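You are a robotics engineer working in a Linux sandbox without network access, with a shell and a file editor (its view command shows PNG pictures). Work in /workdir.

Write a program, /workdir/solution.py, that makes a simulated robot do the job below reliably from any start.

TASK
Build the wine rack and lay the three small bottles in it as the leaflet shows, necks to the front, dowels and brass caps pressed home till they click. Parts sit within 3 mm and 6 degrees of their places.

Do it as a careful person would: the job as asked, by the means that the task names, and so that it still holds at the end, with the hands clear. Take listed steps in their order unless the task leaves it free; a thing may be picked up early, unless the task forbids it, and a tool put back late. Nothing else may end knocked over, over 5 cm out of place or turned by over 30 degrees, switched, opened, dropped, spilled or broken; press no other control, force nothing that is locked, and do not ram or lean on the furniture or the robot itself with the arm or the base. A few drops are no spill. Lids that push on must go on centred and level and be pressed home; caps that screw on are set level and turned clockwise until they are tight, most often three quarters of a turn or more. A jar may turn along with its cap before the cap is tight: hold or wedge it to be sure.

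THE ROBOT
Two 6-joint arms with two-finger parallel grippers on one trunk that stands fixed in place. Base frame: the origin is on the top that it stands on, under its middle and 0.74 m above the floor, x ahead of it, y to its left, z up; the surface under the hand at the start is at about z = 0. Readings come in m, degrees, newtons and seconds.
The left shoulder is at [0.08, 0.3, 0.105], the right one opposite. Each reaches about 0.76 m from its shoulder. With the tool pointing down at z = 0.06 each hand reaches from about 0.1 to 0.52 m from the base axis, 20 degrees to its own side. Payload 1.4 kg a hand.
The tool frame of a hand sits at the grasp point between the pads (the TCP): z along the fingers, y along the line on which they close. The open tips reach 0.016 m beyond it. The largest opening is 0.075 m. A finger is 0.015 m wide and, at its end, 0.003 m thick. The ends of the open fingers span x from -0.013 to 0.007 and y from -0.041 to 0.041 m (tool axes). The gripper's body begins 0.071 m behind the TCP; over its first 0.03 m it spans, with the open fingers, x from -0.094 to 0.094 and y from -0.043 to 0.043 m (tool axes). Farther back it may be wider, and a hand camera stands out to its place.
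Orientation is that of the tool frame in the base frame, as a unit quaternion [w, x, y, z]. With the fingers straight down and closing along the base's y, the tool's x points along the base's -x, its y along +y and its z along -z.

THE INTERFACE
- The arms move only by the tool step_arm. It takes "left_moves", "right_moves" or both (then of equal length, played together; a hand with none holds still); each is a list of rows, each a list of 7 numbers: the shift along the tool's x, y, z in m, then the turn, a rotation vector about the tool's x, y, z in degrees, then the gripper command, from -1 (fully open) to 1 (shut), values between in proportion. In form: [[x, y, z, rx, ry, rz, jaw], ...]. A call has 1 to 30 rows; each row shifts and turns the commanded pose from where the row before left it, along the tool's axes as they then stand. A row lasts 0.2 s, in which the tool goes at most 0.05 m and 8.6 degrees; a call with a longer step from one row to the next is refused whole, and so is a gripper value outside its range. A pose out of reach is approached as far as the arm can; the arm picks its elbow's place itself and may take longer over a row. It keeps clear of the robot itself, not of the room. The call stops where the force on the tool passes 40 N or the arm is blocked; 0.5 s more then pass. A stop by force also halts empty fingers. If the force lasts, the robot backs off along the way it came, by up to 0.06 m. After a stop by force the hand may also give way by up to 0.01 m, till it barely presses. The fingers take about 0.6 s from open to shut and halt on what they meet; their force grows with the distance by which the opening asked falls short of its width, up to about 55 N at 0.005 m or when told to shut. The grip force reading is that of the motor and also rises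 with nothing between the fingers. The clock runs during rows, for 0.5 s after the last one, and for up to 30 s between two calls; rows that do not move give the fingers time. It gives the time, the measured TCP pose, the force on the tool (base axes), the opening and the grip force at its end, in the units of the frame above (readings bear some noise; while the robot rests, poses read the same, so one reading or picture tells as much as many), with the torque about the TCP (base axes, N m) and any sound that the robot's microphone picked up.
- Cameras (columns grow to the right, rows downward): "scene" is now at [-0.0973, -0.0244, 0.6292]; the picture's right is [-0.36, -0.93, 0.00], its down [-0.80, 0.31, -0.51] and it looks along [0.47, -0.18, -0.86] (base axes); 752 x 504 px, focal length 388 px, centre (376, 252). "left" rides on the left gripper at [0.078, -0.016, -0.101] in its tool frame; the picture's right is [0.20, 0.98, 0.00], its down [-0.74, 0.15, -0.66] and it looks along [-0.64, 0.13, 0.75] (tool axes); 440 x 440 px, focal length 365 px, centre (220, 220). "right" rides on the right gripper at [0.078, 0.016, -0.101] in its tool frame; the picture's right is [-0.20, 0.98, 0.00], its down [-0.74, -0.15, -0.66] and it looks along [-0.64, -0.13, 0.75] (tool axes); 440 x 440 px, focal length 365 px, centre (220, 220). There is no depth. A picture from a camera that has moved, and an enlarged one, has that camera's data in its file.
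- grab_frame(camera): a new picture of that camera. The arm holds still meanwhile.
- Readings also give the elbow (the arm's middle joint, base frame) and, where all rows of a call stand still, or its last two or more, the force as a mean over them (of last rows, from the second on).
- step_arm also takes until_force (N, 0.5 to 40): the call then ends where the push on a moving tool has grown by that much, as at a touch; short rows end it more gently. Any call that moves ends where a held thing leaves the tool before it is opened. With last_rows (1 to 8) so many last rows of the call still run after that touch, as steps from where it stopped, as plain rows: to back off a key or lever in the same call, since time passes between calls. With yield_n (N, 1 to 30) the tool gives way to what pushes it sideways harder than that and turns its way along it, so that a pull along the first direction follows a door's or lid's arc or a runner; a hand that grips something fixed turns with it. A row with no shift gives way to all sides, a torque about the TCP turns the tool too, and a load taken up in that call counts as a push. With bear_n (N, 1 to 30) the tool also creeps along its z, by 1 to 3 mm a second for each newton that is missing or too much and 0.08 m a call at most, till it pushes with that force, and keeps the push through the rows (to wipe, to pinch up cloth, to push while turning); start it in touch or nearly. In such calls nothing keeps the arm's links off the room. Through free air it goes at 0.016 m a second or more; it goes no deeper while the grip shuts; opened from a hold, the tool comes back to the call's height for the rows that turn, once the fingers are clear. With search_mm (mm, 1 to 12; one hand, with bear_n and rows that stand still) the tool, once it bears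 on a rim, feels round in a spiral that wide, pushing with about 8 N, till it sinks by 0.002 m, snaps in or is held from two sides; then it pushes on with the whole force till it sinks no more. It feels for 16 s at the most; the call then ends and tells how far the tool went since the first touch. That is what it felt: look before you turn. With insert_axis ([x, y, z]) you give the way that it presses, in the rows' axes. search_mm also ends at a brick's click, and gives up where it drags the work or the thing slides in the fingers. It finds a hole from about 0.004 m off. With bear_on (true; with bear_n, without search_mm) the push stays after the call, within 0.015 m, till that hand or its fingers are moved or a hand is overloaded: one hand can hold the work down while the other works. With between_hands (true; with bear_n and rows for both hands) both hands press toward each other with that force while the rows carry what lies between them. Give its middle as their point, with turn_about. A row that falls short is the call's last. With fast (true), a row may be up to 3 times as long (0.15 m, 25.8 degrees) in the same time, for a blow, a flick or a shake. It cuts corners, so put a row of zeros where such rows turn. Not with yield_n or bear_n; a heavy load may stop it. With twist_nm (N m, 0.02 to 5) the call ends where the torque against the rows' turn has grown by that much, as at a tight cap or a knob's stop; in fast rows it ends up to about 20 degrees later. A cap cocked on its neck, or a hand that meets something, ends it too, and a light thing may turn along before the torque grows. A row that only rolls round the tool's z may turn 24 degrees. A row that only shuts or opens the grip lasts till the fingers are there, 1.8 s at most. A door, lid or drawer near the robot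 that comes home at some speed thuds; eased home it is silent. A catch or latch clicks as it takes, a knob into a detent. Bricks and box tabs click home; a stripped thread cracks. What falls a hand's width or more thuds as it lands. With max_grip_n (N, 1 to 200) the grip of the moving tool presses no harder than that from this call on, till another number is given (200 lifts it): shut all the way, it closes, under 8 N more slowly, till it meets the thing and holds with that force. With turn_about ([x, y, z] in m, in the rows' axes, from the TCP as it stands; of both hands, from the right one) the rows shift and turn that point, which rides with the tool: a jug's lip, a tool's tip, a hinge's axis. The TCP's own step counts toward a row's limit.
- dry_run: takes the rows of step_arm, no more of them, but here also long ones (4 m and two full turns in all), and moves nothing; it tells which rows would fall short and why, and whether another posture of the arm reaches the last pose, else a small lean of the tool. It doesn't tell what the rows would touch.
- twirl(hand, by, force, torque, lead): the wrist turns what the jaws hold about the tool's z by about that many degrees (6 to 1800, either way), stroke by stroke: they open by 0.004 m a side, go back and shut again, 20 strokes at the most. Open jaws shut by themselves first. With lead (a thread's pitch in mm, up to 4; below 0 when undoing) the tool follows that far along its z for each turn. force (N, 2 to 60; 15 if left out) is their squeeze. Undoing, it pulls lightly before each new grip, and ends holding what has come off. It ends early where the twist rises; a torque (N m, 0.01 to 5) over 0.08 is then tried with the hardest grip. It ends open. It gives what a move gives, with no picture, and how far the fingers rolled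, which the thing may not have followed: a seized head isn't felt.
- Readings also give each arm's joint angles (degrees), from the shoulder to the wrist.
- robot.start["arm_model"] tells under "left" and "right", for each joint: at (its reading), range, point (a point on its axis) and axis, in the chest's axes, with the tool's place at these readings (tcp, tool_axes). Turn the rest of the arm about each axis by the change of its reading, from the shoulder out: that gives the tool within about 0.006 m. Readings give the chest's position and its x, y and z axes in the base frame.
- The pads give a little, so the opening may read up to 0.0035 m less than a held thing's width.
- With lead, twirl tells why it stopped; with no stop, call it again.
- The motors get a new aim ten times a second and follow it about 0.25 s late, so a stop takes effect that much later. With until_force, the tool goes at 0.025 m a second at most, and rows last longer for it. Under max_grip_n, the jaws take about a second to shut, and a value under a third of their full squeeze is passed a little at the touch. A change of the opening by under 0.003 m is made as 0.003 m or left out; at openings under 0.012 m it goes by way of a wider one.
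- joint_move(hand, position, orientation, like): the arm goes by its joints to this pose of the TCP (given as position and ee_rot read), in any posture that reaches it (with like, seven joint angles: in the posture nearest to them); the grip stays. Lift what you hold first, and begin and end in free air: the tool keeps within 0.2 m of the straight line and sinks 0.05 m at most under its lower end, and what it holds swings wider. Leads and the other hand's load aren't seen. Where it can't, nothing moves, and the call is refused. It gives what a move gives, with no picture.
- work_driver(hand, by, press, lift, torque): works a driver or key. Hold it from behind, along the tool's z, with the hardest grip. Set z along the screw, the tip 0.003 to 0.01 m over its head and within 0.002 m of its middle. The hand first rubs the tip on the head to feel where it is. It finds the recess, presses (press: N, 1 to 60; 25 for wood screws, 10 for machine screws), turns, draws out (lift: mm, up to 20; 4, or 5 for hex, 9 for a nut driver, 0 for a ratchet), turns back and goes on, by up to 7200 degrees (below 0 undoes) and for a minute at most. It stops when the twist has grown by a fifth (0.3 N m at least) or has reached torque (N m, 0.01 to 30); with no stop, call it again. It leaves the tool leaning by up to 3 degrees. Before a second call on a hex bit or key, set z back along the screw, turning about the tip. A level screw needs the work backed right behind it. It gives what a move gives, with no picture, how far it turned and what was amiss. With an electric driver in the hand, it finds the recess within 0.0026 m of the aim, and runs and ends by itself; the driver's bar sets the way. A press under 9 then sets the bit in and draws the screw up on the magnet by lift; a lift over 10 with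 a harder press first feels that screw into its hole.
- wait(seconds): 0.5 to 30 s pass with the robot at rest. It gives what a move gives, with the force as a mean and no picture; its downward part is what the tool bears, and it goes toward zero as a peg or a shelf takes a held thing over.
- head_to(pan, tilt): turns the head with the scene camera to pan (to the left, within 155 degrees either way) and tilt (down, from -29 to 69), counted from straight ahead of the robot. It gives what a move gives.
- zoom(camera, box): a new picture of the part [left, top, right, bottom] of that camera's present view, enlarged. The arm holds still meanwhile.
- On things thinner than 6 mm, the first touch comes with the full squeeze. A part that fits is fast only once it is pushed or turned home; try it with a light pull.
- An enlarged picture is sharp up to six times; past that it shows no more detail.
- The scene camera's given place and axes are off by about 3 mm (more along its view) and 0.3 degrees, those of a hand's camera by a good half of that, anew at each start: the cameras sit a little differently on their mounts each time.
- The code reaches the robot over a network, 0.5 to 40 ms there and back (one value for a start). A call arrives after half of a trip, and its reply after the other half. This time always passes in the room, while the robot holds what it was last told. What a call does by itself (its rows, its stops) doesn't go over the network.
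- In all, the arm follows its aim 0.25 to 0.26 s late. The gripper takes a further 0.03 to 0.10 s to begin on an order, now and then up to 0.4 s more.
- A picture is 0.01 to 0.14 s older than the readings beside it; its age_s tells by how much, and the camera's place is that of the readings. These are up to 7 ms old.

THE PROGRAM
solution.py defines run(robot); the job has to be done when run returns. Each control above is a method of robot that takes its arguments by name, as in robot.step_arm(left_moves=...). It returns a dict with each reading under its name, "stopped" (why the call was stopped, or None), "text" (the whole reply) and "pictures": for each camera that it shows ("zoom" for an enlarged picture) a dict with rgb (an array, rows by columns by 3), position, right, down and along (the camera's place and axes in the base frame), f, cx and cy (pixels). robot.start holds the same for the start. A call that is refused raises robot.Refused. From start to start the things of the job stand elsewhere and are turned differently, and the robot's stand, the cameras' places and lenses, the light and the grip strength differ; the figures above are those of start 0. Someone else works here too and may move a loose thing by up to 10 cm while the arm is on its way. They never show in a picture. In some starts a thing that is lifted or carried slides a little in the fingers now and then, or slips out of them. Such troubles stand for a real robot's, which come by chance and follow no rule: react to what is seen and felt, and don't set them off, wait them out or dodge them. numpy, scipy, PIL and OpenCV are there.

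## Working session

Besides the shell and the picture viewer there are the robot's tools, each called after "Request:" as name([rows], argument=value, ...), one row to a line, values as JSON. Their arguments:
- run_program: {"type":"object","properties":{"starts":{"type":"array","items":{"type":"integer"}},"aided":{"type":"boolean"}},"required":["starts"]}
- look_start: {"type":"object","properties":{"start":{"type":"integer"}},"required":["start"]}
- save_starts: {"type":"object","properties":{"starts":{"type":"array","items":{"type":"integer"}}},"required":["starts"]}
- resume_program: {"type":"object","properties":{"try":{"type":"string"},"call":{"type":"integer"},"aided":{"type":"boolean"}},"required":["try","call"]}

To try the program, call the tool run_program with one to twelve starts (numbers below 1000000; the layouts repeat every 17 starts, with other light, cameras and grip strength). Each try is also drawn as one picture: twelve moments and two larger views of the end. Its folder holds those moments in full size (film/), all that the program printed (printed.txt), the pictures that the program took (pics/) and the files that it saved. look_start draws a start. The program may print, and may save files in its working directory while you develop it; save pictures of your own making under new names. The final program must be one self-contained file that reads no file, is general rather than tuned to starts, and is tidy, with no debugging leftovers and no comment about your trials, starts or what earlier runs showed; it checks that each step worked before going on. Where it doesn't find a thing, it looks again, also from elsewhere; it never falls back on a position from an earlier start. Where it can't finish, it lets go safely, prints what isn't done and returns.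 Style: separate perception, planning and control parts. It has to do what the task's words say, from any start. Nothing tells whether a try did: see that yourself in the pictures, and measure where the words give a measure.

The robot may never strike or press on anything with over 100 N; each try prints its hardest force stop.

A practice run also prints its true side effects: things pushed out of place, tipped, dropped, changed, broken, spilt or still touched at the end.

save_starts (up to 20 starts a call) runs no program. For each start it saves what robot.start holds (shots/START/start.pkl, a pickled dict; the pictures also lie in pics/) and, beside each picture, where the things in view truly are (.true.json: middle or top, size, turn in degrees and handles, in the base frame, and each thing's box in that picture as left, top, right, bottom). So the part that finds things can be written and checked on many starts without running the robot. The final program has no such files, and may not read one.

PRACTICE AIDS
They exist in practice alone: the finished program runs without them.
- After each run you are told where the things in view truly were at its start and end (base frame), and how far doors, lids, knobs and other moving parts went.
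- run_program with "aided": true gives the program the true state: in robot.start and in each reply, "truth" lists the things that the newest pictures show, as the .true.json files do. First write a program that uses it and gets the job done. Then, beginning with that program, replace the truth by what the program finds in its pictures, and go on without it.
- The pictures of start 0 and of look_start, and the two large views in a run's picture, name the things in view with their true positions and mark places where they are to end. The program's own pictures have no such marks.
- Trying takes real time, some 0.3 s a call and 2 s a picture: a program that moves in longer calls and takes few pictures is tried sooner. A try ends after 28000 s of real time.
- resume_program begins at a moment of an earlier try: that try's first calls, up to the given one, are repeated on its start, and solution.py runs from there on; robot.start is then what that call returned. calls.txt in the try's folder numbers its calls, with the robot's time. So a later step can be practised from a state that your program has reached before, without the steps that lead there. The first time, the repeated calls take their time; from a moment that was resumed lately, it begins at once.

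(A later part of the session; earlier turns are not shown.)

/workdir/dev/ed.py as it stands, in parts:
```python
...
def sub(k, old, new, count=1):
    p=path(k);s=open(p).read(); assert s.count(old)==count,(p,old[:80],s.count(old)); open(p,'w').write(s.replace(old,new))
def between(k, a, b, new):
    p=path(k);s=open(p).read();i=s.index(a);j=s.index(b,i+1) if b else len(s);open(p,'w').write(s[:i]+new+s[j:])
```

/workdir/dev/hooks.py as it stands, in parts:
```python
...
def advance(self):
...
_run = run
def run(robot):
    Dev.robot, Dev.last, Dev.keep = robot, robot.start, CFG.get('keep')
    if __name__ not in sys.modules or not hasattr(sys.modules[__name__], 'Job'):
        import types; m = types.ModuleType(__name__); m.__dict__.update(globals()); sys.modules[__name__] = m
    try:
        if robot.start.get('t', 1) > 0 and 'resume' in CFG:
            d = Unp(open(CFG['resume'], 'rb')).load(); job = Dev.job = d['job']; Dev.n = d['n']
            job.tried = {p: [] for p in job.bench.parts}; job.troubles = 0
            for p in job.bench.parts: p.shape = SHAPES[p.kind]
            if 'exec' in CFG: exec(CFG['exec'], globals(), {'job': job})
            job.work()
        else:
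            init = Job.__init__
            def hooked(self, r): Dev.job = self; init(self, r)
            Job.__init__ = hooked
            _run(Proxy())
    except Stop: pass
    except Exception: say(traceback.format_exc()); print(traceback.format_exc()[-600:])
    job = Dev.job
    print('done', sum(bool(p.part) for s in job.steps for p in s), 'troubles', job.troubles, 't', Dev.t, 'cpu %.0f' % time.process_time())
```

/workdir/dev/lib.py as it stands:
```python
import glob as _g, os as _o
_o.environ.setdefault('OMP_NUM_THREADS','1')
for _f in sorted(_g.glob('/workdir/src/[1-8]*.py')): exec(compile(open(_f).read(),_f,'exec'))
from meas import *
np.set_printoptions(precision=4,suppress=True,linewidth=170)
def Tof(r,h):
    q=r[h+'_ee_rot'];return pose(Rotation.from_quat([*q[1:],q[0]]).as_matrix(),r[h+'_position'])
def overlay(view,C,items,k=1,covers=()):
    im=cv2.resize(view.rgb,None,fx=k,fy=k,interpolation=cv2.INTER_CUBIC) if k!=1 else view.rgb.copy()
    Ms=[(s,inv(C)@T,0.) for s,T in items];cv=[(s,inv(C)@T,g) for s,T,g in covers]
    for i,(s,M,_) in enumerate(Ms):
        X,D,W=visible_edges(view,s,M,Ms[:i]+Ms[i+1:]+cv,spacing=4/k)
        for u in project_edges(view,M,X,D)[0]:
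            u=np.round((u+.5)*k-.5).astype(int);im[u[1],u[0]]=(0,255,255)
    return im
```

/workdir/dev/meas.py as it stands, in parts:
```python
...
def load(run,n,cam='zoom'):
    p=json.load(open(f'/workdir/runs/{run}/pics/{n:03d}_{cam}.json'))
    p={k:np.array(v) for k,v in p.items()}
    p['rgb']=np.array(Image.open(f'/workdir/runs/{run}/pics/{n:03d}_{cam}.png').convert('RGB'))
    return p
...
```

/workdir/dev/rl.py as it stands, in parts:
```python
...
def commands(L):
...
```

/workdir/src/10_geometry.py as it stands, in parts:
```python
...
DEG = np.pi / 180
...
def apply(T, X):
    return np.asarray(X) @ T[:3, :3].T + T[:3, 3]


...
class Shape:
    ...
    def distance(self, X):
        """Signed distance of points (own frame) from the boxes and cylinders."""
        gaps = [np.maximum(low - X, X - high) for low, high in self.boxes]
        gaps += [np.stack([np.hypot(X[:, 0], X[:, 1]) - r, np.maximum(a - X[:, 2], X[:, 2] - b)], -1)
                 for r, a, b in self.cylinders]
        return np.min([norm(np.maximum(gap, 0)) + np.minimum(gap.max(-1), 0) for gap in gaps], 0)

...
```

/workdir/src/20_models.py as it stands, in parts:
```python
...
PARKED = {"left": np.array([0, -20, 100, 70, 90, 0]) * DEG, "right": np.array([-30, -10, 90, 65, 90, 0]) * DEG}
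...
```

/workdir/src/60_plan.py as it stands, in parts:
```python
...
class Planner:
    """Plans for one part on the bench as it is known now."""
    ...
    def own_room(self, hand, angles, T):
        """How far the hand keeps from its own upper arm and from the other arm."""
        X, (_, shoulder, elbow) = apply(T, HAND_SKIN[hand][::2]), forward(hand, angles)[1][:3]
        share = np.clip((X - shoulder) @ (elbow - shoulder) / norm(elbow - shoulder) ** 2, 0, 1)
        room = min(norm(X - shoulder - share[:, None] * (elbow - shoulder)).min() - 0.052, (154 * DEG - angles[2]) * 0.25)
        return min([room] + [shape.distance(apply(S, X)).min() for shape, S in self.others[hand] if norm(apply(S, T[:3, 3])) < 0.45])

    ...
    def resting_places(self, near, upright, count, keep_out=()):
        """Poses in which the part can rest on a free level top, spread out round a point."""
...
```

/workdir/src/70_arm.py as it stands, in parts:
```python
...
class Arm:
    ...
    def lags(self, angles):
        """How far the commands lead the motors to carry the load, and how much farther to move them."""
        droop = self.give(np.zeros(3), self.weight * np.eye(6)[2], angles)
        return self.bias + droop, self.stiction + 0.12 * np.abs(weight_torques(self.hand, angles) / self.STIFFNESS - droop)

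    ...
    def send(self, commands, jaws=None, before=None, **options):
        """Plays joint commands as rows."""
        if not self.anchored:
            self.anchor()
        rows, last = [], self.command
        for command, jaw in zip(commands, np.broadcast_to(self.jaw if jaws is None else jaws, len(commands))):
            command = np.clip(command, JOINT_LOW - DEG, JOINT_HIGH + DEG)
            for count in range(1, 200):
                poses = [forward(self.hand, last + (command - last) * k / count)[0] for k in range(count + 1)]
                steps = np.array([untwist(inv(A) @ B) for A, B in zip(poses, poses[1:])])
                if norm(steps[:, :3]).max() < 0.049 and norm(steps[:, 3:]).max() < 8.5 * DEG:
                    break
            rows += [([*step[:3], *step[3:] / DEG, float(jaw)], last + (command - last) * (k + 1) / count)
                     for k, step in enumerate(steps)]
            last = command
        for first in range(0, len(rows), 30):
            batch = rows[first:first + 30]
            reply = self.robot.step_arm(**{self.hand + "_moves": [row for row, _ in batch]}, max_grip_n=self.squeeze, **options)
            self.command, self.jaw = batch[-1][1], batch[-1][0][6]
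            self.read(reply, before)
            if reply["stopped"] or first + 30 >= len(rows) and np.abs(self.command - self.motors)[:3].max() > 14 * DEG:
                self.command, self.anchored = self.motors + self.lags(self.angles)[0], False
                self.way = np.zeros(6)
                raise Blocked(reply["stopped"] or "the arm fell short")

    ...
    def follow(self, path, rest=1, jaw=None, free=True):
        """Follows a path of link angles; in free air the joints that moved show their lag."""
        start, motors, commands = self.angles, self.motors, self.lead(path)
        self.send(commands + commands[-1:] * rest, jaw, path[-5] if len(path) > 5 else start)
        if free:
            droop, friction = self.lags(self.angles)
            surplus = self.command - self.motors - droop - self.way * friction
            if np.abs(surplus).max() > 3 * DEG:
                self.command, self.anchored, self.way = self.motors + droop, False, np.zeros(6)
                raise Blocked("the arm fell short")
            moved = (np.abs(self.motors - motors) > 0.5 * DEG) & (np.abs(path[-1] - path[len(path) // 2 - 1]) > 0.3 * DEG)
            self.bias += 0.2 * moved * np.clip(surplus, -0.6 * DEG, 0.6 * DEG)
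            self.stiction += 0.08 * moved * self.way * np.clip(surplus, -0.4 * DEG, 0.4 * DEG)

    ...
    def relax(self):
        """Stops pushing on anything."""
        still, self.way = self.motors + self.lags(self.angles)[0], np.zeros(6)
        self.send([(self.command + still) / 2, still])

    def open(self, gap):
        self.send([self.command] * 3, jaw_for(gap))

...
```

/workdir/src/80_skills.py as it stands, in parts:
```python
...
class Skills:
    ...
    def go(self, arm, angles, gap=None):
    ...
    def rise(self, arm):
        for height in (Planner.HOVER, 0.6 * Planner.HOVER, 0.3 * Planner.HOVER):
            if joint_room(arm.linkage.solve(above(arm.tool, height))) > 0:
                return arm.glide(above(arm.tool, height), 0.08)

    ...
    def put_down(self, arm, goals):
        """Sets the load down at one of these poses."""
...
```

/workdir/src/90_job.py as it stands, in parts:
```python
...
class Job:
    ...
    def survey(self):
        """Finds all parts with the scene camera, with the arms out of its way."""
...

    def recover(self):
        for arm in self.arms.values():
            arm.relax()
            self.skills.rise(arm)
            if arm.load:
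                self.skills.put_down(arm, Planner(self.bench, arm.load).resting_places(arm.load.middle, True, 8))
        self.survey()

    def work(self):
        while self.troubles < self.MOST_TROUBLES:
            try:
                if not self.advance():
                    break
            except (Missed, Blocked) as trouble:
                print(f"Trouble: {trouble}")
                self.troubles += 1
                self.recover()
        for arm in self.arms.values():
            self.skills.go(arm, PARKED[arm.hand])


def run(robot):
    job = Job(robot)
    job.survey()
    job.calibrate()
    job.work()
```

```bash
cd /workdir; cat src/40_belief.py; cat dev/mk.sh dev/ed.py dev/rl.py
```

```text
# ======================================================================================
# Perception: one Kalman filter over the cameras' mounts, the arms' errors and the parts' places
# ======================================================================================

def spread(shifts, turns):
    """A covariance of a twist from deviations in mm and degrees."""
    return np.diag(np.r_[np.broadcast_to(shifts, 3) * MM, np.broadcast_to(turns, 3) * DEG] ** 2)


class Belief:
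    """A Gaussian over all unknowns, which their owners hold as blocks."""

    def __init__(self):
        self.mean, self.cov = np.zeros(0), np.zeros((0, 0))

    def add(self, cov, mean=0.0):
        block = slice(len(self.mean), len(self.mean) + len(cov))
        self.mean, self.cov = np.r_[self.mean, np.broadcast_to(mean, len(cov))], np.pad(self.cov, (0, len(cov)))
        self.cov[block, block] = cov
        return block

    def reset(self, block, cov):
        self.mean[block] = self.cov[block] = self.cov[:, block] = 0
        self.cov[block, block] = cov

    def loosen(self, block, cov, keep=1.0):
        """Adds uncertainty to a block, of whose old value only the share keep lasts."""
        self.mean[block] *= keep
        self.cov[block] *= keep
        self.cov[:, block] *= keep
        self.cov[block, block] += cov


class Frame:
    """A pose that hangs on a parent frame (or the room), uncertain by a twist in its own axes."""

    def __init__(self, belief, parent, local, cov):
        self.belief, self.parent, self.local = belief, parent, local
        self.block = None if cov is None else belief.add(cov)

    def linear(self, x):
        """The pose for the unknowns x, and its twist in the room for a change of each of them."""
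        T, J = self.parent.linear(x) if self.parent else (np.eye(4), np.zeros((6, len(x))))
        T = T @ self.local
        if self.block:
            T = T @ twist(x[self.block])
            J[:, self.block] += adjoint(T)
        return T, J

    @property
    def pose(self):
        return self.linear(self.belief.mean)[0]

    @property
    def offset(self):
        """The pose in the parent's frame."""
        return self.local @ twist(self.belief.mean[self.block]) if self.block else self.local

    def attach(self, parent, T, cov, axes=None):
        """Hangs the frame on a parent at the room pose T; cov is that of a twist of the frame axes (default: level at T)."""
        A = adjoint(inv(T) @ (shift(*T[:3, 3]) if axes is None else axes))
        self.parent, self.local = parent, inv(parent.pose) @ T if parent else T
        self.belief.reset(self.block, A @ cov @ A.T)

    def doubt(self, cov, axes=None):
        """Adds the uncertainty of a twist of the frame axes (default: level at its own place)."""
        T = self.pose
        A = adjoint(inv(T) @ (shift(*T[:3, 3]) if axes is None else axes))
        self.belief.loosen(self.block, A @ cov @ A.T)

    def reframe(self, T):
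        """Calls another room pose the frame's own, for a thing that looks the same there."""
        change, cov = inv(self.pose) @ T, self.belief.cov
        self.local, self.belief.mean[self.block] = self.offset @ change, 0
        cov[self.block] = adjoint(inv(change)) @ cov[self.block]
        cov[:, self.block] = cov[:, self.block] @ adjoint(inv(change)).T


class Part(Frame):
    """A frame with a shape; its state is lost, loose, held or fitted."""

    def __init__(self, belief, kind, shape, parent=None, cov=np.zeros((6, 6))):
        super().__init__(belief, parent, np.eye(4), cov)
        self.kind, self.shape, self.state = kind, shape, "lost"

    @property
    def middle(self):
        return apply(self.pose, self.shape.middle)

    @property
    def upright(self):
        return self.pose[2, 2] > 0.85


class Linkage:
    """Where an arm's tool truly is at given angles: joint offsets, sag, a shifted base and a rest that varies with posture."""
    REST = spread(0.5, 0.15)

    def __init__(self, belief, hand):
        self.belief, self.hand, self.angles = belief, hand, None
        self.offsets = belief.add(np.eye(6) * (1.5 * DEG) ** 2)
        self.sag = belief.add(np.diag(np.array([0, 0.04, 0.06, 0.25, 0.4, 0]) * DEG) ** 2, np.array([0, 0.04, 0.07, 0.45, 1.0, 0]) * DEG)
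        self.base, self.rest = belief.add(spread(5, 0.7)), belief.add(self.REST)
        self.fingers = [Part(belief, "finger", FINGERS[side], self, cov=None) for side in (1, -1)]

    def linear(self, x, angles=None):
        angles = self.angles if angles is None else angles
        torques, B = weight_torques(self.hand, angles), twist(x[self.base])
        T, points, axes = forward(self.hand, angles + x[self.offsets] + x[self.sag] * torques)
        T = B @ T @ twist(x[self.rest])
        J = np.zeros((6, len(x)))
        J[:, self.offsets] = adjoint(B) @ np.c_[np.cross(points, axes), axes].T
        J[:, self.sag] = J[:, self.offsets] * torques
        J[:, self.base], J[:, self.rest] = adjoint(B), adjoint(T)
        return T, J

    @property
    def pose(self):
        return self.at(self.angles)

    def at(self, angles):
        return self.linear(self.belief.mean, angles)[0]

    def solve(self, T, rounds=2):
        """The angles at which the tool truly is at T, or None."""
        x = self.belief.mean
        bent = inverse(self.hand, inv(twist(x[self.base])) @ T @ inv(twist(x[self.rest])))
        if bent is None:
            return None
        angles = bent - x[self.offsets]
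        for _ in range(rounds):
            angles = bent - x[self.offsets] - x[self.sag] * weight_torques(self.hand, angles)
        return angles

    def update(self, angles, gap):
        if self.angles is not None:
            keep = np.exp(-norm(angles - self.angles) / (40 * DEG))
            self.belief.loosen(self.rest, (1 - keep ** 2) * self.REST, keep)
        self.angles = angles
        for finger, side in zip(self.fingers, (1, -1)):
            finger.local = shift(y=side * gap / 2)

    def body(self, angles):
        """The arm as shapes with their poses."""
        T, points = self.at(angles), forward(self.hand, angles)[1]
        pieces = [(finger.shape, T @ finger.local) for finger in self.fingers] + [(PALM, T), (HAND_CAMERA, T)]
        chain = [points[0] * (1, 1, 0), *points[1:4], points[5]]
        for a, b in zip(chain, chain[1:]):
            axis = unit(b - a)
            along = pose(rot(unit(np.cross(EZ, axis)), np.arccos(axis[2])), a)
            pieces.append((Shape(cylinders=[(0.036, -0.035, norm(b - a) + 0.035)]), along))
        return pieces


class Match:
    """The outcome of laying parts on a picture: a new mean and covariance, and how well each part's edges were met."""

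    def __init__(self, mean, cov, support, seen):
        self.mean, self.cov, self.support, self.seen = mean, cov, support, seen


def align(belief, view, camera, parts, covers, slide=()):
    """An iterated Kalman step that lays the parts' edges on the picture's; covers are (shape, room pose, margin).

    Light makes things look a little thicker or thinner than they are, so each part may swell as a whole.
    """
    def relate(x):
        C, Jc = camera.linear(x)
        back = inv(C)
        frames = [part.linear(x) for part in parts]
        return back, [back @ T for T, _ in frames], np.concatenate([adjoint(back) @ (J - Jc) for _, J in frames])

    def outlines(back, poses):
        fixed = [(shape, back @ T, grow) for shape, T, grow in covers]
        moving = [(part.shape, M, 1.2 * MM if part.kind == "finger" else 0.0) for part, M in zip(parts, poses)]
        return [visible_edges(view, part.shape, M, fixed + moving[:i] + moving[i + 1:])
                for i, (part, M) in enumerate(zip(parts, poses))]

    x, count = belief.mean.copy(), len(parts)
    back, poses, J = relate(x)
    edges = outlines(back, poses)
    blocks = [slice(6 * i, 6 * i + 6) for i in range(count)]
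    S, spans = J @ belief.cov @ J.T, np.full(count, 2.5)
    for i, (M, (X, D, _)) in enumerate(zip(poses, edges)):
        if len(X):
            G = edge_gradients(view, apply(M, X), project_edges(view, M, X, D)[1])
            spans[i] += 2.5 * np.sqrt(np.percentile(((G @ S[blocks[i], blocks[i]]) * G).sum(1), 80))
    final = False
    for turn_number in range(12):
        flat = [project_edges(view, M, X, D) for M, (X, D, _) in zip(poses, edges)]
        wide = [i for i in range(count) if turn_number == 0 and parts[i] in slide and spans[i] > 12 and len(edges[i][0])]
        if wide:
            uv, normal, W = (np.concatenate([(*flat[i], edges[i][2])[k] for i in wide]) for k in range(3))
            slid = ((best_slide(view, uv, normal, W, min(spans[wide].max(), 110)) - uv) * normal).sum(1)
            slid = dict(zip(wide, np.split(slid, np.cumsum([len(edges[i][0]) for i in wide])[:-1])))
        spans = np.minimum(spans, 36)
        rows = {}
        for i, (M, (X, _, W), (uv, normal)) in enumerate(zip(poses, edges, flat)):
            if len(X) and (i in wide or not wide):
                P = apply(M, X)
                offset, clear = (slid[i], np.ones(len(X))) if i in wide else match_edges(view, uv, normal, spans[i])
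                noise = np.hypot(0.5, 0.12 * MM * view.f / np.median(P[:, 2]))
                G = edge_gradients(view, P, normal)
                swell = (G[:, :3] * (parts[i].shape.outward(X) @ M[:3, :3].T)).sum(1) * noise * np.median(P[:, 2]) / view.f
                rows[i] = G, offset, W * clear, noise, 0.7 * swell
        S, moved, step = J @ belief.cov @ J.T, J @ (x - belief.mean), np.zeros(6 * count)
        for tight in (0.6, 0.4, 0.25, 0.25):
            A, b = np.zeros((6 * count, 6 * count)), np.zeros(6 * count)
            for i, (G, offset, W, noise, swell) in rows.items():
                width = max(tight * spans[i], 1.5 * noise)
                w = W / (1 + len(W) / 40) / max(noise, 0.1 * spans[i]) ** 2
                if i not in wide:
                    w = w / (1 + ((offset - G @ step[blocks[i]]) / width) ** 2) ** 2
                weighted = G.T * w - np.outer(G.T @ (w * swell), w * swell) / (1 + w @ swell ** 2)
                A[blocks[i], blocks[i]], b[blocks[i]] = weighted @ G, weighted @ offset
            gain = np.linalg.inv(np.eye(6 * count) + A @ S)
            pull = gain @ (b + A @ moved)
            step = S @ pull - moved
        reach = belief.cov @ J.T
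        x = belief.mean + reach @ pull
        if final:
            break
        final = spans.max() <= 4
        back, poses, J = relate(x)
        if wide or final or turn_number == 2:
            edges = outlines(back, poses)
        spans = np.maximum(np.minimum(spans * 0.65, 20 if wide else 36), 2.5)
    support, seen = dict.fromkeys(parts, 0.0), dict.fromkeys(parts, 0.0)
    for i, (G, offset, W, noise, swell) in rows.items():
        seen[parts[i]] = edges[i][2].sum()
        support[parts[i]] = W @ np.exp(-0.5 * ((offset - G @ step[blocks[i]]) / (2.5 * noise)) ** 2) / seen[parts[i]]
    cov = belief.cov - reach @ gain @ A @ reach.T
    return Match(x, (cov + cov.T) / 2, support, seen)


#!/bin/bash
# mk.sh 'dict(stop=4)' builds the dev solution; mk.sh final builds the clean one
cd /workdir
if [ "$1" = final ]; then cat src/[1-9]*.py > solution.py; else (cat src/[1-9]*.py dev/hooks.py; echo "CFG = ${1:-dict()}") > solution.py; fi
python -m py_compile solution.py && echo built
import glob
def path(k): return glob.glob(f'/workdir/src/{k}_*.py')[0] if str(k).isdigit() else k
def sub(k, old, new, count=1):
    p=path(k);s=open(p).read(); assert s.count(old)==count,(p,old[:80],s.count(old)); open(p,'w').write(s.replace(old,new))
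def between(k, a, b, new):
    p=path(k);s=open(p).read();i=s.index(a);j=s.index(b,i+1) if b else len(s);open(p,'w').write(s[:i]+new+s[j:])
from lib import *
import sys
def load_log(run):
    f=open(glob.glob(f'/workdir/runs/{run}*')[0]+'/log.pkl','rb');out=[]
    while True:
        try: out.append(pickle.load(f))
        except Exception: return out
def commands(L):
    C={};out=[]
    for n,name,kw,r in L:
        if name=='joint_move':
            q=kw['orientation'];C[kw['hand']]=pose(Rotation.from_quat([*q[1:],q[0]]).as_matrix(),kw['position']);h=kw['hand'];rows=[]
        elif name=='step_arm':
            h='left' if 'left_moves' in kw else 'right';rows=kw[h+'_moves']
            for row in rows: C[h]=C[h]@twist(np.r_[row[:3],np.array(row[3:6])*DEG])
        else: continue
        out.append((n,name,h,len(rows),inverse(h,C[h]),inverse(h,Tof(r,h)),r))
    return out
if __name__=='__main__':
    np.set_printoptions(precision=2,suppress=True,linewidth=200,sign=' ',floatmode='fixed')
    a,b=map(int,sys.argv[2:4]);last={}
    for n,name,h,k,c,q,r in commands(load_log(sys.argv[1])):
        if a<=n<=b and h in last: print(n,name[0],h[0],k,'dc',(c-last[h][0])/DEG,'dq',(q-last[h][1])/DEG,'lag',(c-q)/DEG,'z %.1f'%(r[h+'_position'][2]*1e3),'Fz',r[h+'_force'][2])
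        last[h]=c,q
```

```bash
cd /workdir; python dev/rl.py 015_start7 1 8 | cut -c1-250; python dev/rl.py 015_start6 119 124 | cut -c1-250; python - <<'E'
import pickle
for run,ns in (('015_start7',(2,3)),('015_start6',(121,122,123,124))):
    f=open(f'/workdir/runs/{run}/log.pkl','rb')
    try:
        while 1:
            n,name,kw,s=pickle.load(f)
            if n in ns: print(run,n,name,s['text'][:700].replace('\n',' | '))
    except EOFError: pass
E
```

```text
3 s l 8 dc [ -1.23 -45.83  24.59  -9.93   1.53  -1.79] dq [ -0.68 -44.89  23.32  -8.68   0.92  -1.05] lag [-0.60 -0.94  1.27 -1.25  0.60 -0.78] z 225.1 Fz 4.6
5 s r 10 dc [-31.24 -36.56  17.18 -17.78   1.54  -1.82] dq [-30.64 -35.62  16.09 -16.84   1.38  -1.09] lag [-0.63 -0.94  1.09 -0.94  0.16 -0.76] z 245.1 Fz 5.6
6 s r 18 dc [-65.04  62.44 -62.04   7.23  -1.42  -0.06] dq [-66.01  58.70 -56.47   3.91  -1.24  -0.72] lag [ 0.33  2.80 -4.49  2.38 -0.02 -0.10] z 140.5 Fz -6.4
119 s l 18 dc [ 55.29  80.40 -93.00  13.55  -1.94  -6.40] dq [ 54.35  77.04 -90.92  13.08  -0.65  -5.21] lag [ 1.36  3.06 -3.33  1.18 -0.59 -0.80] z 90.2 Fz -6.2
121 s l 5 dc [ 0.37 -4.71 10.17 -8.72 -0.66 -0.41] dq [-0.01 -0.30  1.98 -0.72 -0.14 -0.12] lag [ 1.73 -1.36  4.85 -6.82 -1.10 -1.09] z 83.6 Fz 3.9
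122 j l 0 dc [-1.54  1.46 -5.04  6.89  1.17  1.12] dq [ 0.00  0.13 -0.12 -0.01  0.00  0.00] lag [ 0.19 -0.02 -0.06  0.08  0.07  0.02] z 83.1 Fz 0.8
123 s l 2 dc [ 0.00  0.00  0.00  0.00  0.00  0.00] dq [-0.00 -0.04  0.08 -0.04 -0.00 -0.00] lag [ 0.19  0.02 -0.14  0.12  0.07  0.02] z 83.1 Fz 0.7
124 s l 4 dc [ -0.00   5.53 -14.82  10.59   0.00  -0.00] dq [ 0.06  0.34 -3.39  2.49  0.16 -0.05] lag [  0.13   5.20 -11.57   8.21  -0.09   0.08] z 95.2 Fz -5.0
015_start7 2 joint_move t: 2.0 | left_position: [0.3983, 0.2928, 0.1143] | left_ee_rot: [-0.003, -0.003, 1.0, -0.007] | left_force: [-0.2, 0.5, 0.2] | left_wrist_torque: [0.01, -0.01, 0.01] | left_finger_gap: 0.0749 | left_grip_force: 0.0 | left_joint angles: [0.7, 25.1, 0.0, 76.4, 78.9, 89.2, 1.0] | left_elbow: [0.192, 0.298, 0.3439] | right_position: [0.397, -0.2933, 0.1224] | right_ee_rot: [-0.01, 0.004, 1.0, 0.007] | right_force: [0.4, 1.0, -0.5] | right_wrist_torque: [0.03, -0.01, -0.02] | right_finger_gap: 0.0749 | right_grip_force: 0.1 | right_joint angles: [0.6, 25.6, 0.0, 73.9, 81.6, 89.2, 1.0] | right_elbow: [0.194, -0.2991, 0.3429] | chest position: [-0.0001, -0.0001, 0.1052] | chest axes: [[1.0, 0.0, 0.0], [0.0, 1.0, 0.0], [0.0, 0.0, 1.0]
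015_start7 3 step_arm t: 4.1 | left_position: [0.3027, 0.3003, 0.2251] | left_ee_rot: [0.258, 0.0, 0.966, 0.001] | left_force: [3.3, -2.7, 4.6] | left_wrist_torque: [-0.12, 0.15, 0.03] | left_finger_gap: 0.0749 | left_grip_force: 0.0 | left_joint angles: [0.0, -19.9, 0.0, 99.8, 70.2, 90.2, -0.1] | left_elbow: [-0.01, 0.3001, 0.353] | right_position: [0.397, -0.2933, 0.1224] | right_ee_rot: [-0.01, 0.004, 1.0, 0.007] | right_force: [-0.1, -0.3, 0.6] | right_wrist_torque: [-0.02, 0.0, 0.02] | right_finger_gap: 0.0749 | right_grip_force: 0.1 | right_joint angles: [0.6, 25.6, 0.0, 73.9, 81.6, 89.2, 1.0] | right_elbow: [0.1941, -0.298, 0.343] | left joints allow a turn about the tool's z of: [120.0, -130.0] | chest position: [-0.0001, -0.0001, 0.1052] | c
015_start6 121 step_arm t: 164.9 | left_position: [0.1116, -0.1841, 0.0836] | left_ee_rot: [0.123, 0.528, 0.838, -0.062] | left_force: [1.5, -13.3, 3.9] | left_wrist_torque: [0.09, -0.07, 0.09] | left_finger_gap: 0.0105 | left_grip_force: 55.1 | left_joint angles: [84.5, 49.2, 0.0, 43.1, 73.2, 96.8, 19.1] | left_elbow: [0.0809, 0.0807, 0.2771] | left hand out of reach, approached as far as the arm can: row 1 (row 1: the arm would meet the other arm; short by 0.004 m and 1.0 degrees) | right_position: [0.3261, -0.4557, 0.2418] | right_ee_rot: [0.284, 0.249, 0.923, -0.076] | right_force: [-0.2, 2.3, -3.7] | right_wrist_torque: [-0.04, -0.04, -0.08] | right_finger_gap: 0.0305 | right_grip_force: 0.0 | right_joint angles: [-30.5, -9.1, 0.0, 89.6, 65.
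015_start6 122 joint_move t: 165.7 | left_position: [0.1116, -0.1845, 0.0831] | left_ee_rot: [0.123, 0.528, 0.838, -0.062] | left_force: [0.6, -3.1, 0.8] | left_wrist_torque: [0.0, 0.01, 0.0] | left_finger_gap: 0.0105 | left_grip_force: 54.6 | left_joint angles: [84.6, 49.3, 0.0, 43.1, 73.2, 96.9, 19.2] | left_elbow: [0.0809, 0.0807, 0.2771] | right_position: [0.3261, -0.4557, 0.2419] | right_ee_rot: [0.284, 0.249, 0.923, -0.076] | right_force: [-0.2, 3.3, -3.7] | right_wrist_torque: [-0.06, -0.15, -0.09] | right_finger_gap: 0.0305 | right_grip_force: 0.1 | right_joint angles: [-30.5, -9.1, 0.0, 89.6, 65.4, 89.7, -0.2] | right_elbow: [0.0409, -0.2889, 0.366] | chest position: [0.0, -0.0001, 0.1048] | chest axes: [[1.0, 0.0, 0.0], [0.0, 1.0, 0.0], [0.0,
015_start6 123 step_arm t: 166.7 | left_position: [0.1116, -0.1844, 0.0831] | left_ee_rot: [0.123, 0.528, 0.838, -0.062] | left_force: [0.8, -1.7, 0.7] | left_mean force: [0.2, -2.75, 0.68] | left_wrist_torque: [0.01, 0.03, 0.0] | left_finger_gap: 0.0105 | left_grip_force: 54.6 | left_joint angles: [84.6, 49.3, 0.0, 43.1, 73.2, 96.9, 19.2] | left_elbow: [0.0809, 0.0807, 0.2771] | right_position: [0.3261, -0.4558, 0.242] | right_ee_rot: [0.284, 0.249, 0.923, -0.076] | right_force: [-0.5, 2.6, -3.3] | right_mean force: [-0.51, 1.93, -3.37] | right_wrist_torque: [-0.04, -0.1, -0.09] | right_finger_gap: 0.0305 | right_grip_force: 0.1 | right_joint angles: [-30.5, -9.1, 0.0, 89.6, 65.4, 89.7, -0.2] | right_elbow: [0.0409, -0.2889, 0.366] | left joints allow
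015_start6 124 step_arm t: 167.6 | left_position: [0.1116, -0.1848, 0.0952] | left_ee_rot: [0.127, 0.528, 0.837, -0.065] | left_force: [-0.6, 13.6, -5.0] | left_wrist_torque: [-0.1, 0.02, -0.04] | left_finger_gap: 0.0105 | left_grip_force: 54.6 | left_joint angles: [84.6, 49.6, 0.0, 39.8, 75.6, 96.9, 19.2] | left_elbow: [0.0812, 0.0799, 0.276] | left hand out of reach, approached as far as the arm can: row 2 (row 2: the arm would meet the other arm; short by 0.008 m and 0.0 degrees) | right_position: [0.3261, -0.4558, 0.242] | right_ee_rot: [0.284, 0.249, 0.923, -0.076] | right_force: [0.4, 2.7, -3.7] | right_wrist_torque: [-0.05, -0.06, -0.1] | right_finger_gap: 0.0305 | right_grip_force: 0.1 | right_joint angles: [-30.5, -9.1, 0.0, 89.6, 65.4, 
```

```bash
cd /workdir/dev; cat > e.py <<'E'
from ed import *
sub(70,'''            if reply["stopped"] or first + 30 >= len(rows) and np.abs(self.command - self.motors)[:3].max() > 14 * DEG:
''','''            if reply["stopped"] or "out of reach" in reply["text"]:
''')
between(70,'''        if free:
            droop, friction''','''            moved = (np''','''        if free:
            droop, friction = self.lags(self.angles)
            if np.abs(self.command - self.motors - droop - self.way * friction).max() > 1.2 * DEG:
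                self.send(commands[-1:], jaw, self.angles)
            surplus = self.command - self.motors - droop - self.way * friction
''')
sub(60,'''shape.distance(apply(S, X)).min() for shape, S''','''shape.distance(apply(S, X)).min() - 0.018 for shape, S''')
between(90,'    def recover','def run(','''    def recover(self):
        """Frees the hands and looks the bench over anew."""
        for arm in self.arms.values():
            arm.relax()
            with suppress(Blocked):
                self.skills.rise(arm)
            if arm.load:
                self.skills.put_down(arm, Planner(self.bench, arm.load).resting_places(arm.load.middle, True, 8))
        self.survey()

    def work(self):
        troubled = False
        while self.troubles < self.MOST_TROUBLES:
            try:
                if troubled:
                    self.recover()
                troubled = False
                if not self.advance():
                    break
            except (Missed, Blocked) as trouble:
                print(f"Trouble: {trouble}")
                self.troubles, troubled = self.troubles + 1, True
        for arm in self.arms.values():
            self.skills.go(arm, PARKED[arm.hand])


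''')
E
python e.py; head -30 ../src/10_geometry.py; cat ../layouts.txt | cut -c1-200 | head -8; cat t5.py
```

```text
from functools import cache, cached_property
from itertools import islice, product

import cv2
import numpy as np
from scipy.spatial.transform import Rotation

# ======================================================================================
# Geometry: poses are 4 x 4 matrices, twists are three shifts and a rotation vector
# ======================================================================================

MM = 0.001
DEG = np.pi / 180
EX, EY, EZ = np.eye(3)


def rot(axis, angle):
    return cv2.Rodrigues(np.asarray(axis, float) * angle)[0]


def pose(R=np.eye(3), p=(0, 0, 0)):
    T = np.eye(4)
    T[:3, :3], T[:3, 3] = R, p
    return T


def shift(x=0.0, y=0.0, z=0.0):
    return pose(p=(x, y, z))


== start 0 {'position': [-0.0973, -0.0244, 0.6292], 'right': [-0.3631, -0.9317, 0.0], 'down': [-0.8029, 0.3129, -0.5073], 'along': [0.4727, -0.1842, -0.8618], 'f': 388.0, 'cx': 376.0, 'cy': 252.0, 'ag
   beech dowel [0.212, 0.032, 0.035] -90.0 0 [0.012, 0.012, 0.048] 
   beech dowel [0.212, 0.094, 0.035] -90.0 0 [0.012, 0.012, 0.048] 
   beech dowel [0.212, 0.156, 0.035] -90.0 0 [0.012, 0.012, 0.048] 
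   beech dowel [0.212, 0.218, 0.035] -90.0 0 [0.012, 0.012, 0.048] 
   brass post cap [0.206, -0.335, 0.02] -15.0 0 [0.021, 0.021, 0.022] 
   limestone plinth [0.203, -0.131, 0.008] -17.0 0 [0.23, 0.16, 0.016] 
   one bottle back rail [0.409, 0.125, 0.019] -90.0 0 [0.22, 0.024, 0.02] 
from t2 import *
def desc(h):
    T=h.tool;return '%s a%d %s sl%.0f c%.1f'%(h.hand[0],np.degrees(np.arctan2(h.grasp.tool[0,2],-h.grasp.tool[2,2])),np.round(T[:3,3]*1e3).astype(int),h.slack*1e3,h.cost)
def sim(b,part,goal,fit=True,goals=None):
    for k in range(4):
        t=time.process_time();P=Planner(b,part);c,a,e,last=P.route(goals(P) if goals else [goal],fit)
        if a is None: print('   NONE',part.kind,np.round(part.middle*1e3));break
        w=P.way(a.hand,P.angles(a.hand,shift(z=.045)@a.tool,0),P.angles(a.hand,shift(z=.045)@e.tool,0),a.grasp.width,apply(inv(a.grasp.tool),part.shape.skin))
        if V or c>6 or w is None: print('   %s %.1f: %s -> %s %s %.1fs'%(part.kind,c,desc(a),desc(e),'NOWAY' if w is None else [len(l) for l in w],time.process_time()-t))
        part.attach(None,e.pose,spread(1,1))
        if last: return
    if goal is not None: part.attach(None,goal,spread(1,1))
V=0
if __name__=='__main__':
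  V=sys.argv[1]=='v'
  for s in map(int,sys.argv[1+V:]):
    b=pickle.load(open(f'bench{s}.pkl','rb'));pl=b.known('plinth')[0];print(s,np.round(pl.middle*1e3),round(bearing(pl.pose[:3,0])/DEG))
    l,r=b.known(*BOARDS);mid=(l.pose[:3,3]+r.pose[:3,3])/2;F=level(mid[0]-.04,mid[1],0,-np.pi/2)
    for p in b.known('post','dowel'):
        if norm(p.middle[:2]-pl.middle[:2])<.15 or norm(p.middle[:2]-F[:2,3])<.15: sim(b,p,None,False,lambda P:P.resting_places(p.middle,True,8,[(pl.middle,.17),(F[:3,3],.17)]))
    at=lambda x,y,z:pl.pose@shift(x*MM,y*MM,z*MM)
    for p,c in zip(sorted(b.known('dowel'),key=lambda p:(not p.upright,p.middle[1])),sorted(CORNERS,key=lambda c:-at(*c,0)[1,3])[::-1]): sim(b,p,at(*c,2))
    pl_parts=b.known('dowel');[p.attach(pl,p.pose,spread(1,1)) for p in pl_parts]
    s_=1 if at(0,60,0)[1,3]>at(0,-60,0)[1,3] else -1
    k=b.known('low back rail')[0];T=k.pose;sim(b,k,at(0,60*s_,16));k.attach(pl,at(0,60,16),spread(1,1))
    pl.attach(None,F,spread(1,1))
    sim(b,b.known('low neck rail')[0],at(0,-60,16))
    for kind,x in(('rose',-37),('chardonnay',37)): sim(b,b.known(kind)[0],at(x,95,49)@turn(EX,np.pi/2))
    for p,c in zip(sorted(b.known('post'),key=lambda p:p.middle[1]),[(95,60),(95,-60),(-95,60),(-95,-60)]): sim(b,p,at(*c,36))
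    sim(b,b.known('top back rail')[0],at(0,60,86));sim(b,b.known('top neck rail')[0],at(0,-60,86))
    for p,c in zip(b.known('cap'),CORNERS): sim(b,p,at(*c,106))
    sim(b,b.known('merlot')[0],at(0,95,119)@turn(EX,np.pi/2))
```

```bash
cd /workdir/dev; sed -i 's/^from functools import cache/from contextlib import suppress\nfrom functools import cache/' ../src/10_geometry.py; grep -E "== start|plinth" ../layouts.txt | sed 's/{.*//' | paste - - | cut -c1-110; ./mk.sh 'dict(troubles=3)'; free -m
```

```text
== start 0 	   limestone plinth [0.203, -0.131, 0.008] -17.0 0 [0.23, 0.16, 0.016] 
== start 1 	   limestone plinth [0.355, -0.158, 0.008] -170.0 0 [0.23, 0.16, 0.016] 
== start 2 	   limestone plinth [0.31, -0.161, 0.008] 158.0 0 [0.23, 0.16, 0.016] 
== start 3 	   limestone plinth [0.311, -0.185, 0.008] -177.0 0 [0.23, 0.16, 0.016] 
== start 4 	   limestone plinth [0.296, -0.207, 0.008] -86.0 0 [0.23, 0.16, 0.016] 
== start 5 	   limestone plinth [0.246, -0.099, 0.008] -89.0 0 [0.23, 0.16, 0.016] 
== start 6 	   limestone plinth [0.199, -0.111, 0.008] 10.0 0 [0.23, 0.16, 0.016] 
== start 7 	   limestone plinth [0.307, -0.161, 0.008] -91.0 0 [0.23, 0.16, 0.016] 
== start 8 	   limestone plinth [0.228, -0.125, 0.008] -174.0 0 [0.23, 0.16, 0.016] 
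== start 9 	   limestone plinth [0.261, -0.209, 0.008] 13.0 0 [0.23, 0.16, 0.016] 
== start 10 	   limestone plinth [0.253, -0.139, 0.008] 97.0 0 [0.23, 0.16, 0.016] 
== start 11 	   limestone plinth [0.292, -0.16, 0.008] -168.0 0 [0.23, 0.16, 0.016] 
== start 12 	   limestone plinth [0.279, -0.15, 0.008] -27.0 0 [0.23, 0.16, 0.016] 
== start 13 	   limestone plinth [0.295, -0.149, 0.008] 163.0 0 [0.23, 0.16, 0.016] 
== start 14 	   limestone plinth [0.212, -0.144, 0.008] 7.0 0 [0.23, 0.16, 0.016] 
== start 15 	   limestone plinth [0.365, -0.157, 0.008] 102.0 0 [0.23, 0.16, 0.016] 
== start 16 	   limestone plinth [0.218, -0.129, 0.008] 171.0 0 [0.23, 0.16, 0.016] 
built
               total        used        free      shared  buff/cache   available
Mem:            3984         334        3610          13         261        3650
Swap:              0           0           0
```

Request:
run_program(starts=[7,6,3,10], aided=true)

```text
start 7: the program ran to its end; ended at 687 s after 550 calls; force stops 0; side effects: none; picture: runs/016_start7/film.png
truly, at the start (base frame, m): limestone plinth middle [0.307, -0.161, 0.008], turned -91.0 degrees; rack post middle [0.263, 0.218, 0.051], turned -90.0 degrees; rack post middle [0.263, 0.156, 0.051], turned -90.0 degrees; rack post middle [0.175, 0.163, 0.042], turned 69.0 degrees; rack post middle [0.257, -0.04, 0.027], turned -179.0 degrees; two bottle back rail middle [0.313, 0.125, 0.019], turned -90.0 degrees; two bottle neck rail middle [0.361, 0.125, 0.025], turned -90.0 degrees; one bottle back rail middle [0.409, 0.125, 0.019], turned -90.0 degrees; one bottle neck rail middle [0.465, 0.188, 0.025], turned 87.0 degrees; small merlot bottle middle [0.375, -0.425, 0.043], turned -90.0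 degrees; small chardonnay bottle middle [0.375, -0.345, 0.043], turned -90.0 degrees; beech dowel middle [0.212, 0.218, 0.035], turned -90.0 degrees; brass post cap middle [0.223, -0.332, 0.02], turned -90.0 degrees; beech dowel middle [0.212, 0.156, 0.035], turned -90.0 degrees; beech dowel middle [0.158, 0.099, 0.006], turned 2.0 degrees; beech dowel middle [0.212, 0.032, 0.035], turned -90.0 degrees
truly, at the end (base frame, m): limestone plinth middle [0.307, -0.16, 0.008], turned -91.0 degrees; rack post middle [0.245, -0.254, 0.078], turned -166.0 degrees; rack post middle [0.365, -0.258, 0.078], turned -150.0 degrees; rack post middle [0.25, -0.064, 0.078], turned 38.0 degrees; rack post middle [0.369, -0.067, 0.078], turned 22.0 degrees; two bottle back rail middle [0.367, -0.162, 0.026], turned -91.0 degrees; two bottle neck rail middle [0.247, -0.159, 0.032], turned -91.0 degrees; one bottle back rail middle [0.367, -0.163, 0.096], turned -91.0 degrees; one bottle neck rail middle [0.248, -0.159, 0.102], turned 88.0 degrees; small merlot bottle middle [0.306, -0.161, 0.12], turned -92.0 degrees; small rose bottle middle [0.308, -0.124, 0.05], turned -92.0 degrees; small chardonnay bottle middle [0.307, -0.198, 0.05], turned -92.0 degrees; brass post cap middle [0.369, -0.067, 0.117], turned -15.0 degrees; brass post cap middle [0.365, -0.258, 0.117], turned -30.0 degrees; brass post cap middle [0.25, -0.064, 0.117], turned 2.0 degrees; brass post cap middle [0.245, -0.254, 0.117], turned -167.0 degrees
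done 19 troubles 0 t 686.6 cpu 51

start 6: the program ran to its end; ended at 467 s after 392 calls; force stops 0; side effects: none; picture: runs/016_start6/film.png
truly, at the start (base frame, m): limestone plinth middle [0.199, -0.111, 0.008], turned 10.0 degrees; rack post middle [0.263, 0.218, 0.051], turned -90.0 degrees; rack post middle [0.257, 0.163, 0.051], turned -67.0 degrees; rack post middle [0.263, 0.094, 0.051], turned -90.0 degrees; rack post middle [0.263, 0.032, 0.051], turned -90.0 degrees; two bottle back rail middle [0.313, 0.125, 0.019], turned -90.0 degrees; two bottle neck rail middle [0.361, 0.125, 0.025], turned -90.0 degrees; one bottle back rail middle [0.409, 0.125, 0.019], turned -90.0 degrees; one bottle neck rail middle [0.457, 0.125, 0.025], turned -90.0 degrees; small merlot bottle middle [0.375, -0.425, 0.043], turned -90.0 degrees; small rose bottle middle [0.375, -0.505, 0.043], turned -90.0 degrees; small chardonnay bottle middle [0.375, -0.345, 0.043], turned -90.0 degrees; beech dowel middle [0.212, 0.218, 0.035], turned -90.0 degrees; brass post cap middle [0.223, -0.332, 0.02], turned -90.0 degrees; beech dowel middle [0.212, 0.156, 0.035], turned -90.0 degrees; beech dowel middle [0.212, 0.094, 0.035], turned -90.0 degrees
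truly, at the end (base frame, m): limestone plinth middle [0.294, -0.148, 0.008], turned 88.0 degrees; rack post middle [0.263, 0.218, 0.051], turned -90.0 degrees; rack post middle [0.257, 0.163, 0.051], turned -67.0 degrees; rack post middle [0.263, 0.094, 0.051], turned -90.0 degrees; rack post middle [0.263, 0.032, 0.051], turned -90.0 degrees; two bottle back rail middle [0.355, -0.15, 0.026], turned -91.0 degrees; two bottle neck rail middle [0.365, 0.135, 0.025], turned -89.0 degrees; one bottle back rail middle [0.409, 0.125, 0.019], turned -90.0 degrees; one bottle neck rail middle [0.457, 0.125, 0.025], turned -90.0 degrees; small merlot bottle middle [0.375, -0.425, 0.043], turned -90.0 degrees; small rose bottle middle [0.375, -0.505, 0.043], turned -90.0 degrees; small chardonnay bottle middle [0.375, -0.345, 0.043], turned -90.0 degrees; beech dowel middle [0.353, -0.245, 0.028], turned -134.0 degrees; brass post cap middle [0.223, -0.332, 0.02], turned -90.0 degrees; beech dowel middle [0.232, -0.242, 0.028], turned -11.0 degrees; brass post cap middle [0.223, -0.394, 0.02], turned -90.0 degrees
Trouble: the arm fell short
Trouble: the dowel does not go in
Trouble: stopped in row 5 (right hand): the held thing left the tool; the commanded pose is now the measured one
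Trouble: the low neck rail slipped out
done 5 troubles 4 t 467.4 cpu 37

start 3: the program ran to its end; ended at 178 s after 130 calls; force stops 0; side effects: none; picture: runs/016_start3/film.png
truly, at the start (base frame, m): limestone plinth middle [0.311, -0.185, 0.008], turned -177.0 degrees; rack post middle [0.263, 0.218, 0.051], turned -90.0 degrees; rack post middle [0.262, 0.175, 0.051], turned -124.0 degrees; rack post middle [0.263, 0.094, 0.051], turned -90.0 degrees; rack post middle [0.399, -0.053, 0.042], turned -104.0 degrees; two bottle back rail middle [0.318, 0.218, 0.019], turned 93.0 degrees; two bottle neck rail middle [0.361, 0.125, 0.025], turned -90.0 degrees; one bottle back rail middle [0.409, 0.125, 0.019], turned -90.0 degrees; one bottle neck rail middle [0.463, 0.139, 0.025], turned -96.0 degrees; small merlot bottle middle [0.368, -0.432, 0.043], turned -93.0 degrees; small chardonnay bottle middle [0.373, -0.352, 0.043], turned -93.0 degrees; beech dowel middle [0.212, 0.218, 0.035], turned -90.0 degrees; brass post cap middle [0.222, -0.33, 0.02], turned -93.0 degrees; beech dowel middle [0.212, 0.156, 0.035], turned -90.0 degrees; beech dowel middle [0.212, 0.094, 0.035], turned -90.0 degrees; beech dowel middle [0.212, 0.032, 0.035], turned -90.0 degrees
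truly, at the end (base frame, m): limestone plinth middle [0.311, -0.185, 0.008], turned -177.0 degrees; rack post middle [0.263, 0.218, 0.051], turned -90.0 degrees; rack post middle [0.262, 0.175, 0.051], turned -124.0 degrees; rack post middle [0.263, 0.094, 0.051], turned -90.0 degrees; rack post middle [0.161, -0.026, 0.042], turned -59.0 degrees; two bottle back rail middle [0.318, 0.218, 0.019], turned 93.0 degrees; two bottle neck rail middle [0.361, 0.125, 0.025], turned -90.0 degrees; one bottle back rail middle [0.409, 0.125, 0.019], turned -90.0 degrees; one bottle neck rail middle [0.463, 0.139, 0.025], turned -96.0 degrees; small merlot bottle middle [0.368, -0.432, 0.043], turned -93.0 degrees; small rose bottle middle [0.364, -0.512, 0.043], turned -93.0 degrees; small chardonnay bottle middle [0.373, -0.352, 0.043], turned -93.0 degrees; beech dowel middle [0.212, 0.219, 0.035], turned -90.0 degrees; brass post cap middle [0.222, -0.33, 0.02], turned -93.0 degrees; beech dowel middle [0.212, 0.156, 0.035], turned -90.0 degrees; brass post cap middle [0.218, -0.392, 0.02], turned -93.0 degrees
Trouble: the fingers did not get down to the dowel
Trouble: the arm fell short
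Trouble: the arm fell short
done 2 troubles 3 t 177.8 cpu 25

start 10: the program ran to its end; ended at 201 s after 156 calls; force stops 0; side effects: none; picture: runs/016_start10/film.png
truly, at the start (base frame, m): limestone plinth middle [0.253, -0.139, 0.008], turned 97.0 degrees; rack post middle [0.263, 0.218, 0.051], turned -90.0 degrees; rack post middle [0.165, 0.103, 0.042], turned 75.0 degrees; rack post middle [0.263, 0.094, 0.051], turned -90.0 degrees; rack post middle [0.406, -0.05, 0.042], turned 145.0 degrees; two bottle back rail middle [0.313, 0.125, 0.019], turned -90.0 degrees; two bottle neck rail middle [0.361, 0.125, 0.025], turned -90.0 degrees; one bottle back rail middle [0.409, 0.125, 0.019], turned -90.0 degrees; one bottle neck rail middle [0.457, 0.125, 0.025], turned -90.0 degrees; small merlot bottle middle [0.362, -0.422, 0.043], turned -88.0 degrees; small chardonnay bottle middle [0.36, -0.342, 0.043], turned -88.0 degrees; beech dowel middle [0.212, 0.218, 0.035], turned -90.0 degrees; brass post cap middle [0.207, -0.333, 0.02], turned -88.0 degrees; beech dowel middle [0.212, 0.156, 0.035], turned -90.0 degrees; beech dowel middle [0.212, 0.094, 0.035], turned -90.0 degrees; beech dowel middle [0.192, 0.021, 0.015], turned -178.0 degrees
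truly, at the end (base frame, m): limestone plinth middle [0.253, -0.139, 0.008], turned 97.0 degrees; rack post middle [0.263, 0.218, 0.051], turned -90.0 degrees; rack post middle [0.165, 0.103, 0.042], turned 75.0 degrees; rack post middle [0.263, 0.094, 0.051], turned -90.0 degrees; rack post middle [0.406, -0.05, 0.042], turned 145.0 degrees; two bottle back rail middle [0.311, 0.311, 0.01], turned 0.0 degrees; two bottle neck rail middle [0.446, 0.34, 0.016], turned -30.0 degrees; one bottle back rail middle [0.262, -0.045, 0.026], turned 0.0 degrees; one bottle neck rail middle [0.457, 0.125, 0.025], turned -90.0 degrees; small merlot bottle middle [0.362, -0.422, 0.043], turned -88.0 degrees; small rose bottle middle [0.364, -0.502, 0.043], turned -88.0 degrees; small chardonnay bottle middle [0.36, -0.342, 0.043], turned -88.0 degrees; beech dowel middle [0.212, 0.218, 0.035], turned -90.0 degrees; brass post cap middle [0.207, -0.333, 0.02], turned -88.0 degrees; beech dowel middle [0.212, 0.156, 0.035], turned -90.0 degrees; brass post cap middle [0.196, -0.391, 0.02], turned 40.0 degrees
Trouble: the top back rail is not where it was
Trouble: the top back rail is not where it was
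Trouble: the top back rail is not where it was
done 0 troubles 3 t 201.0 cpu 31
```

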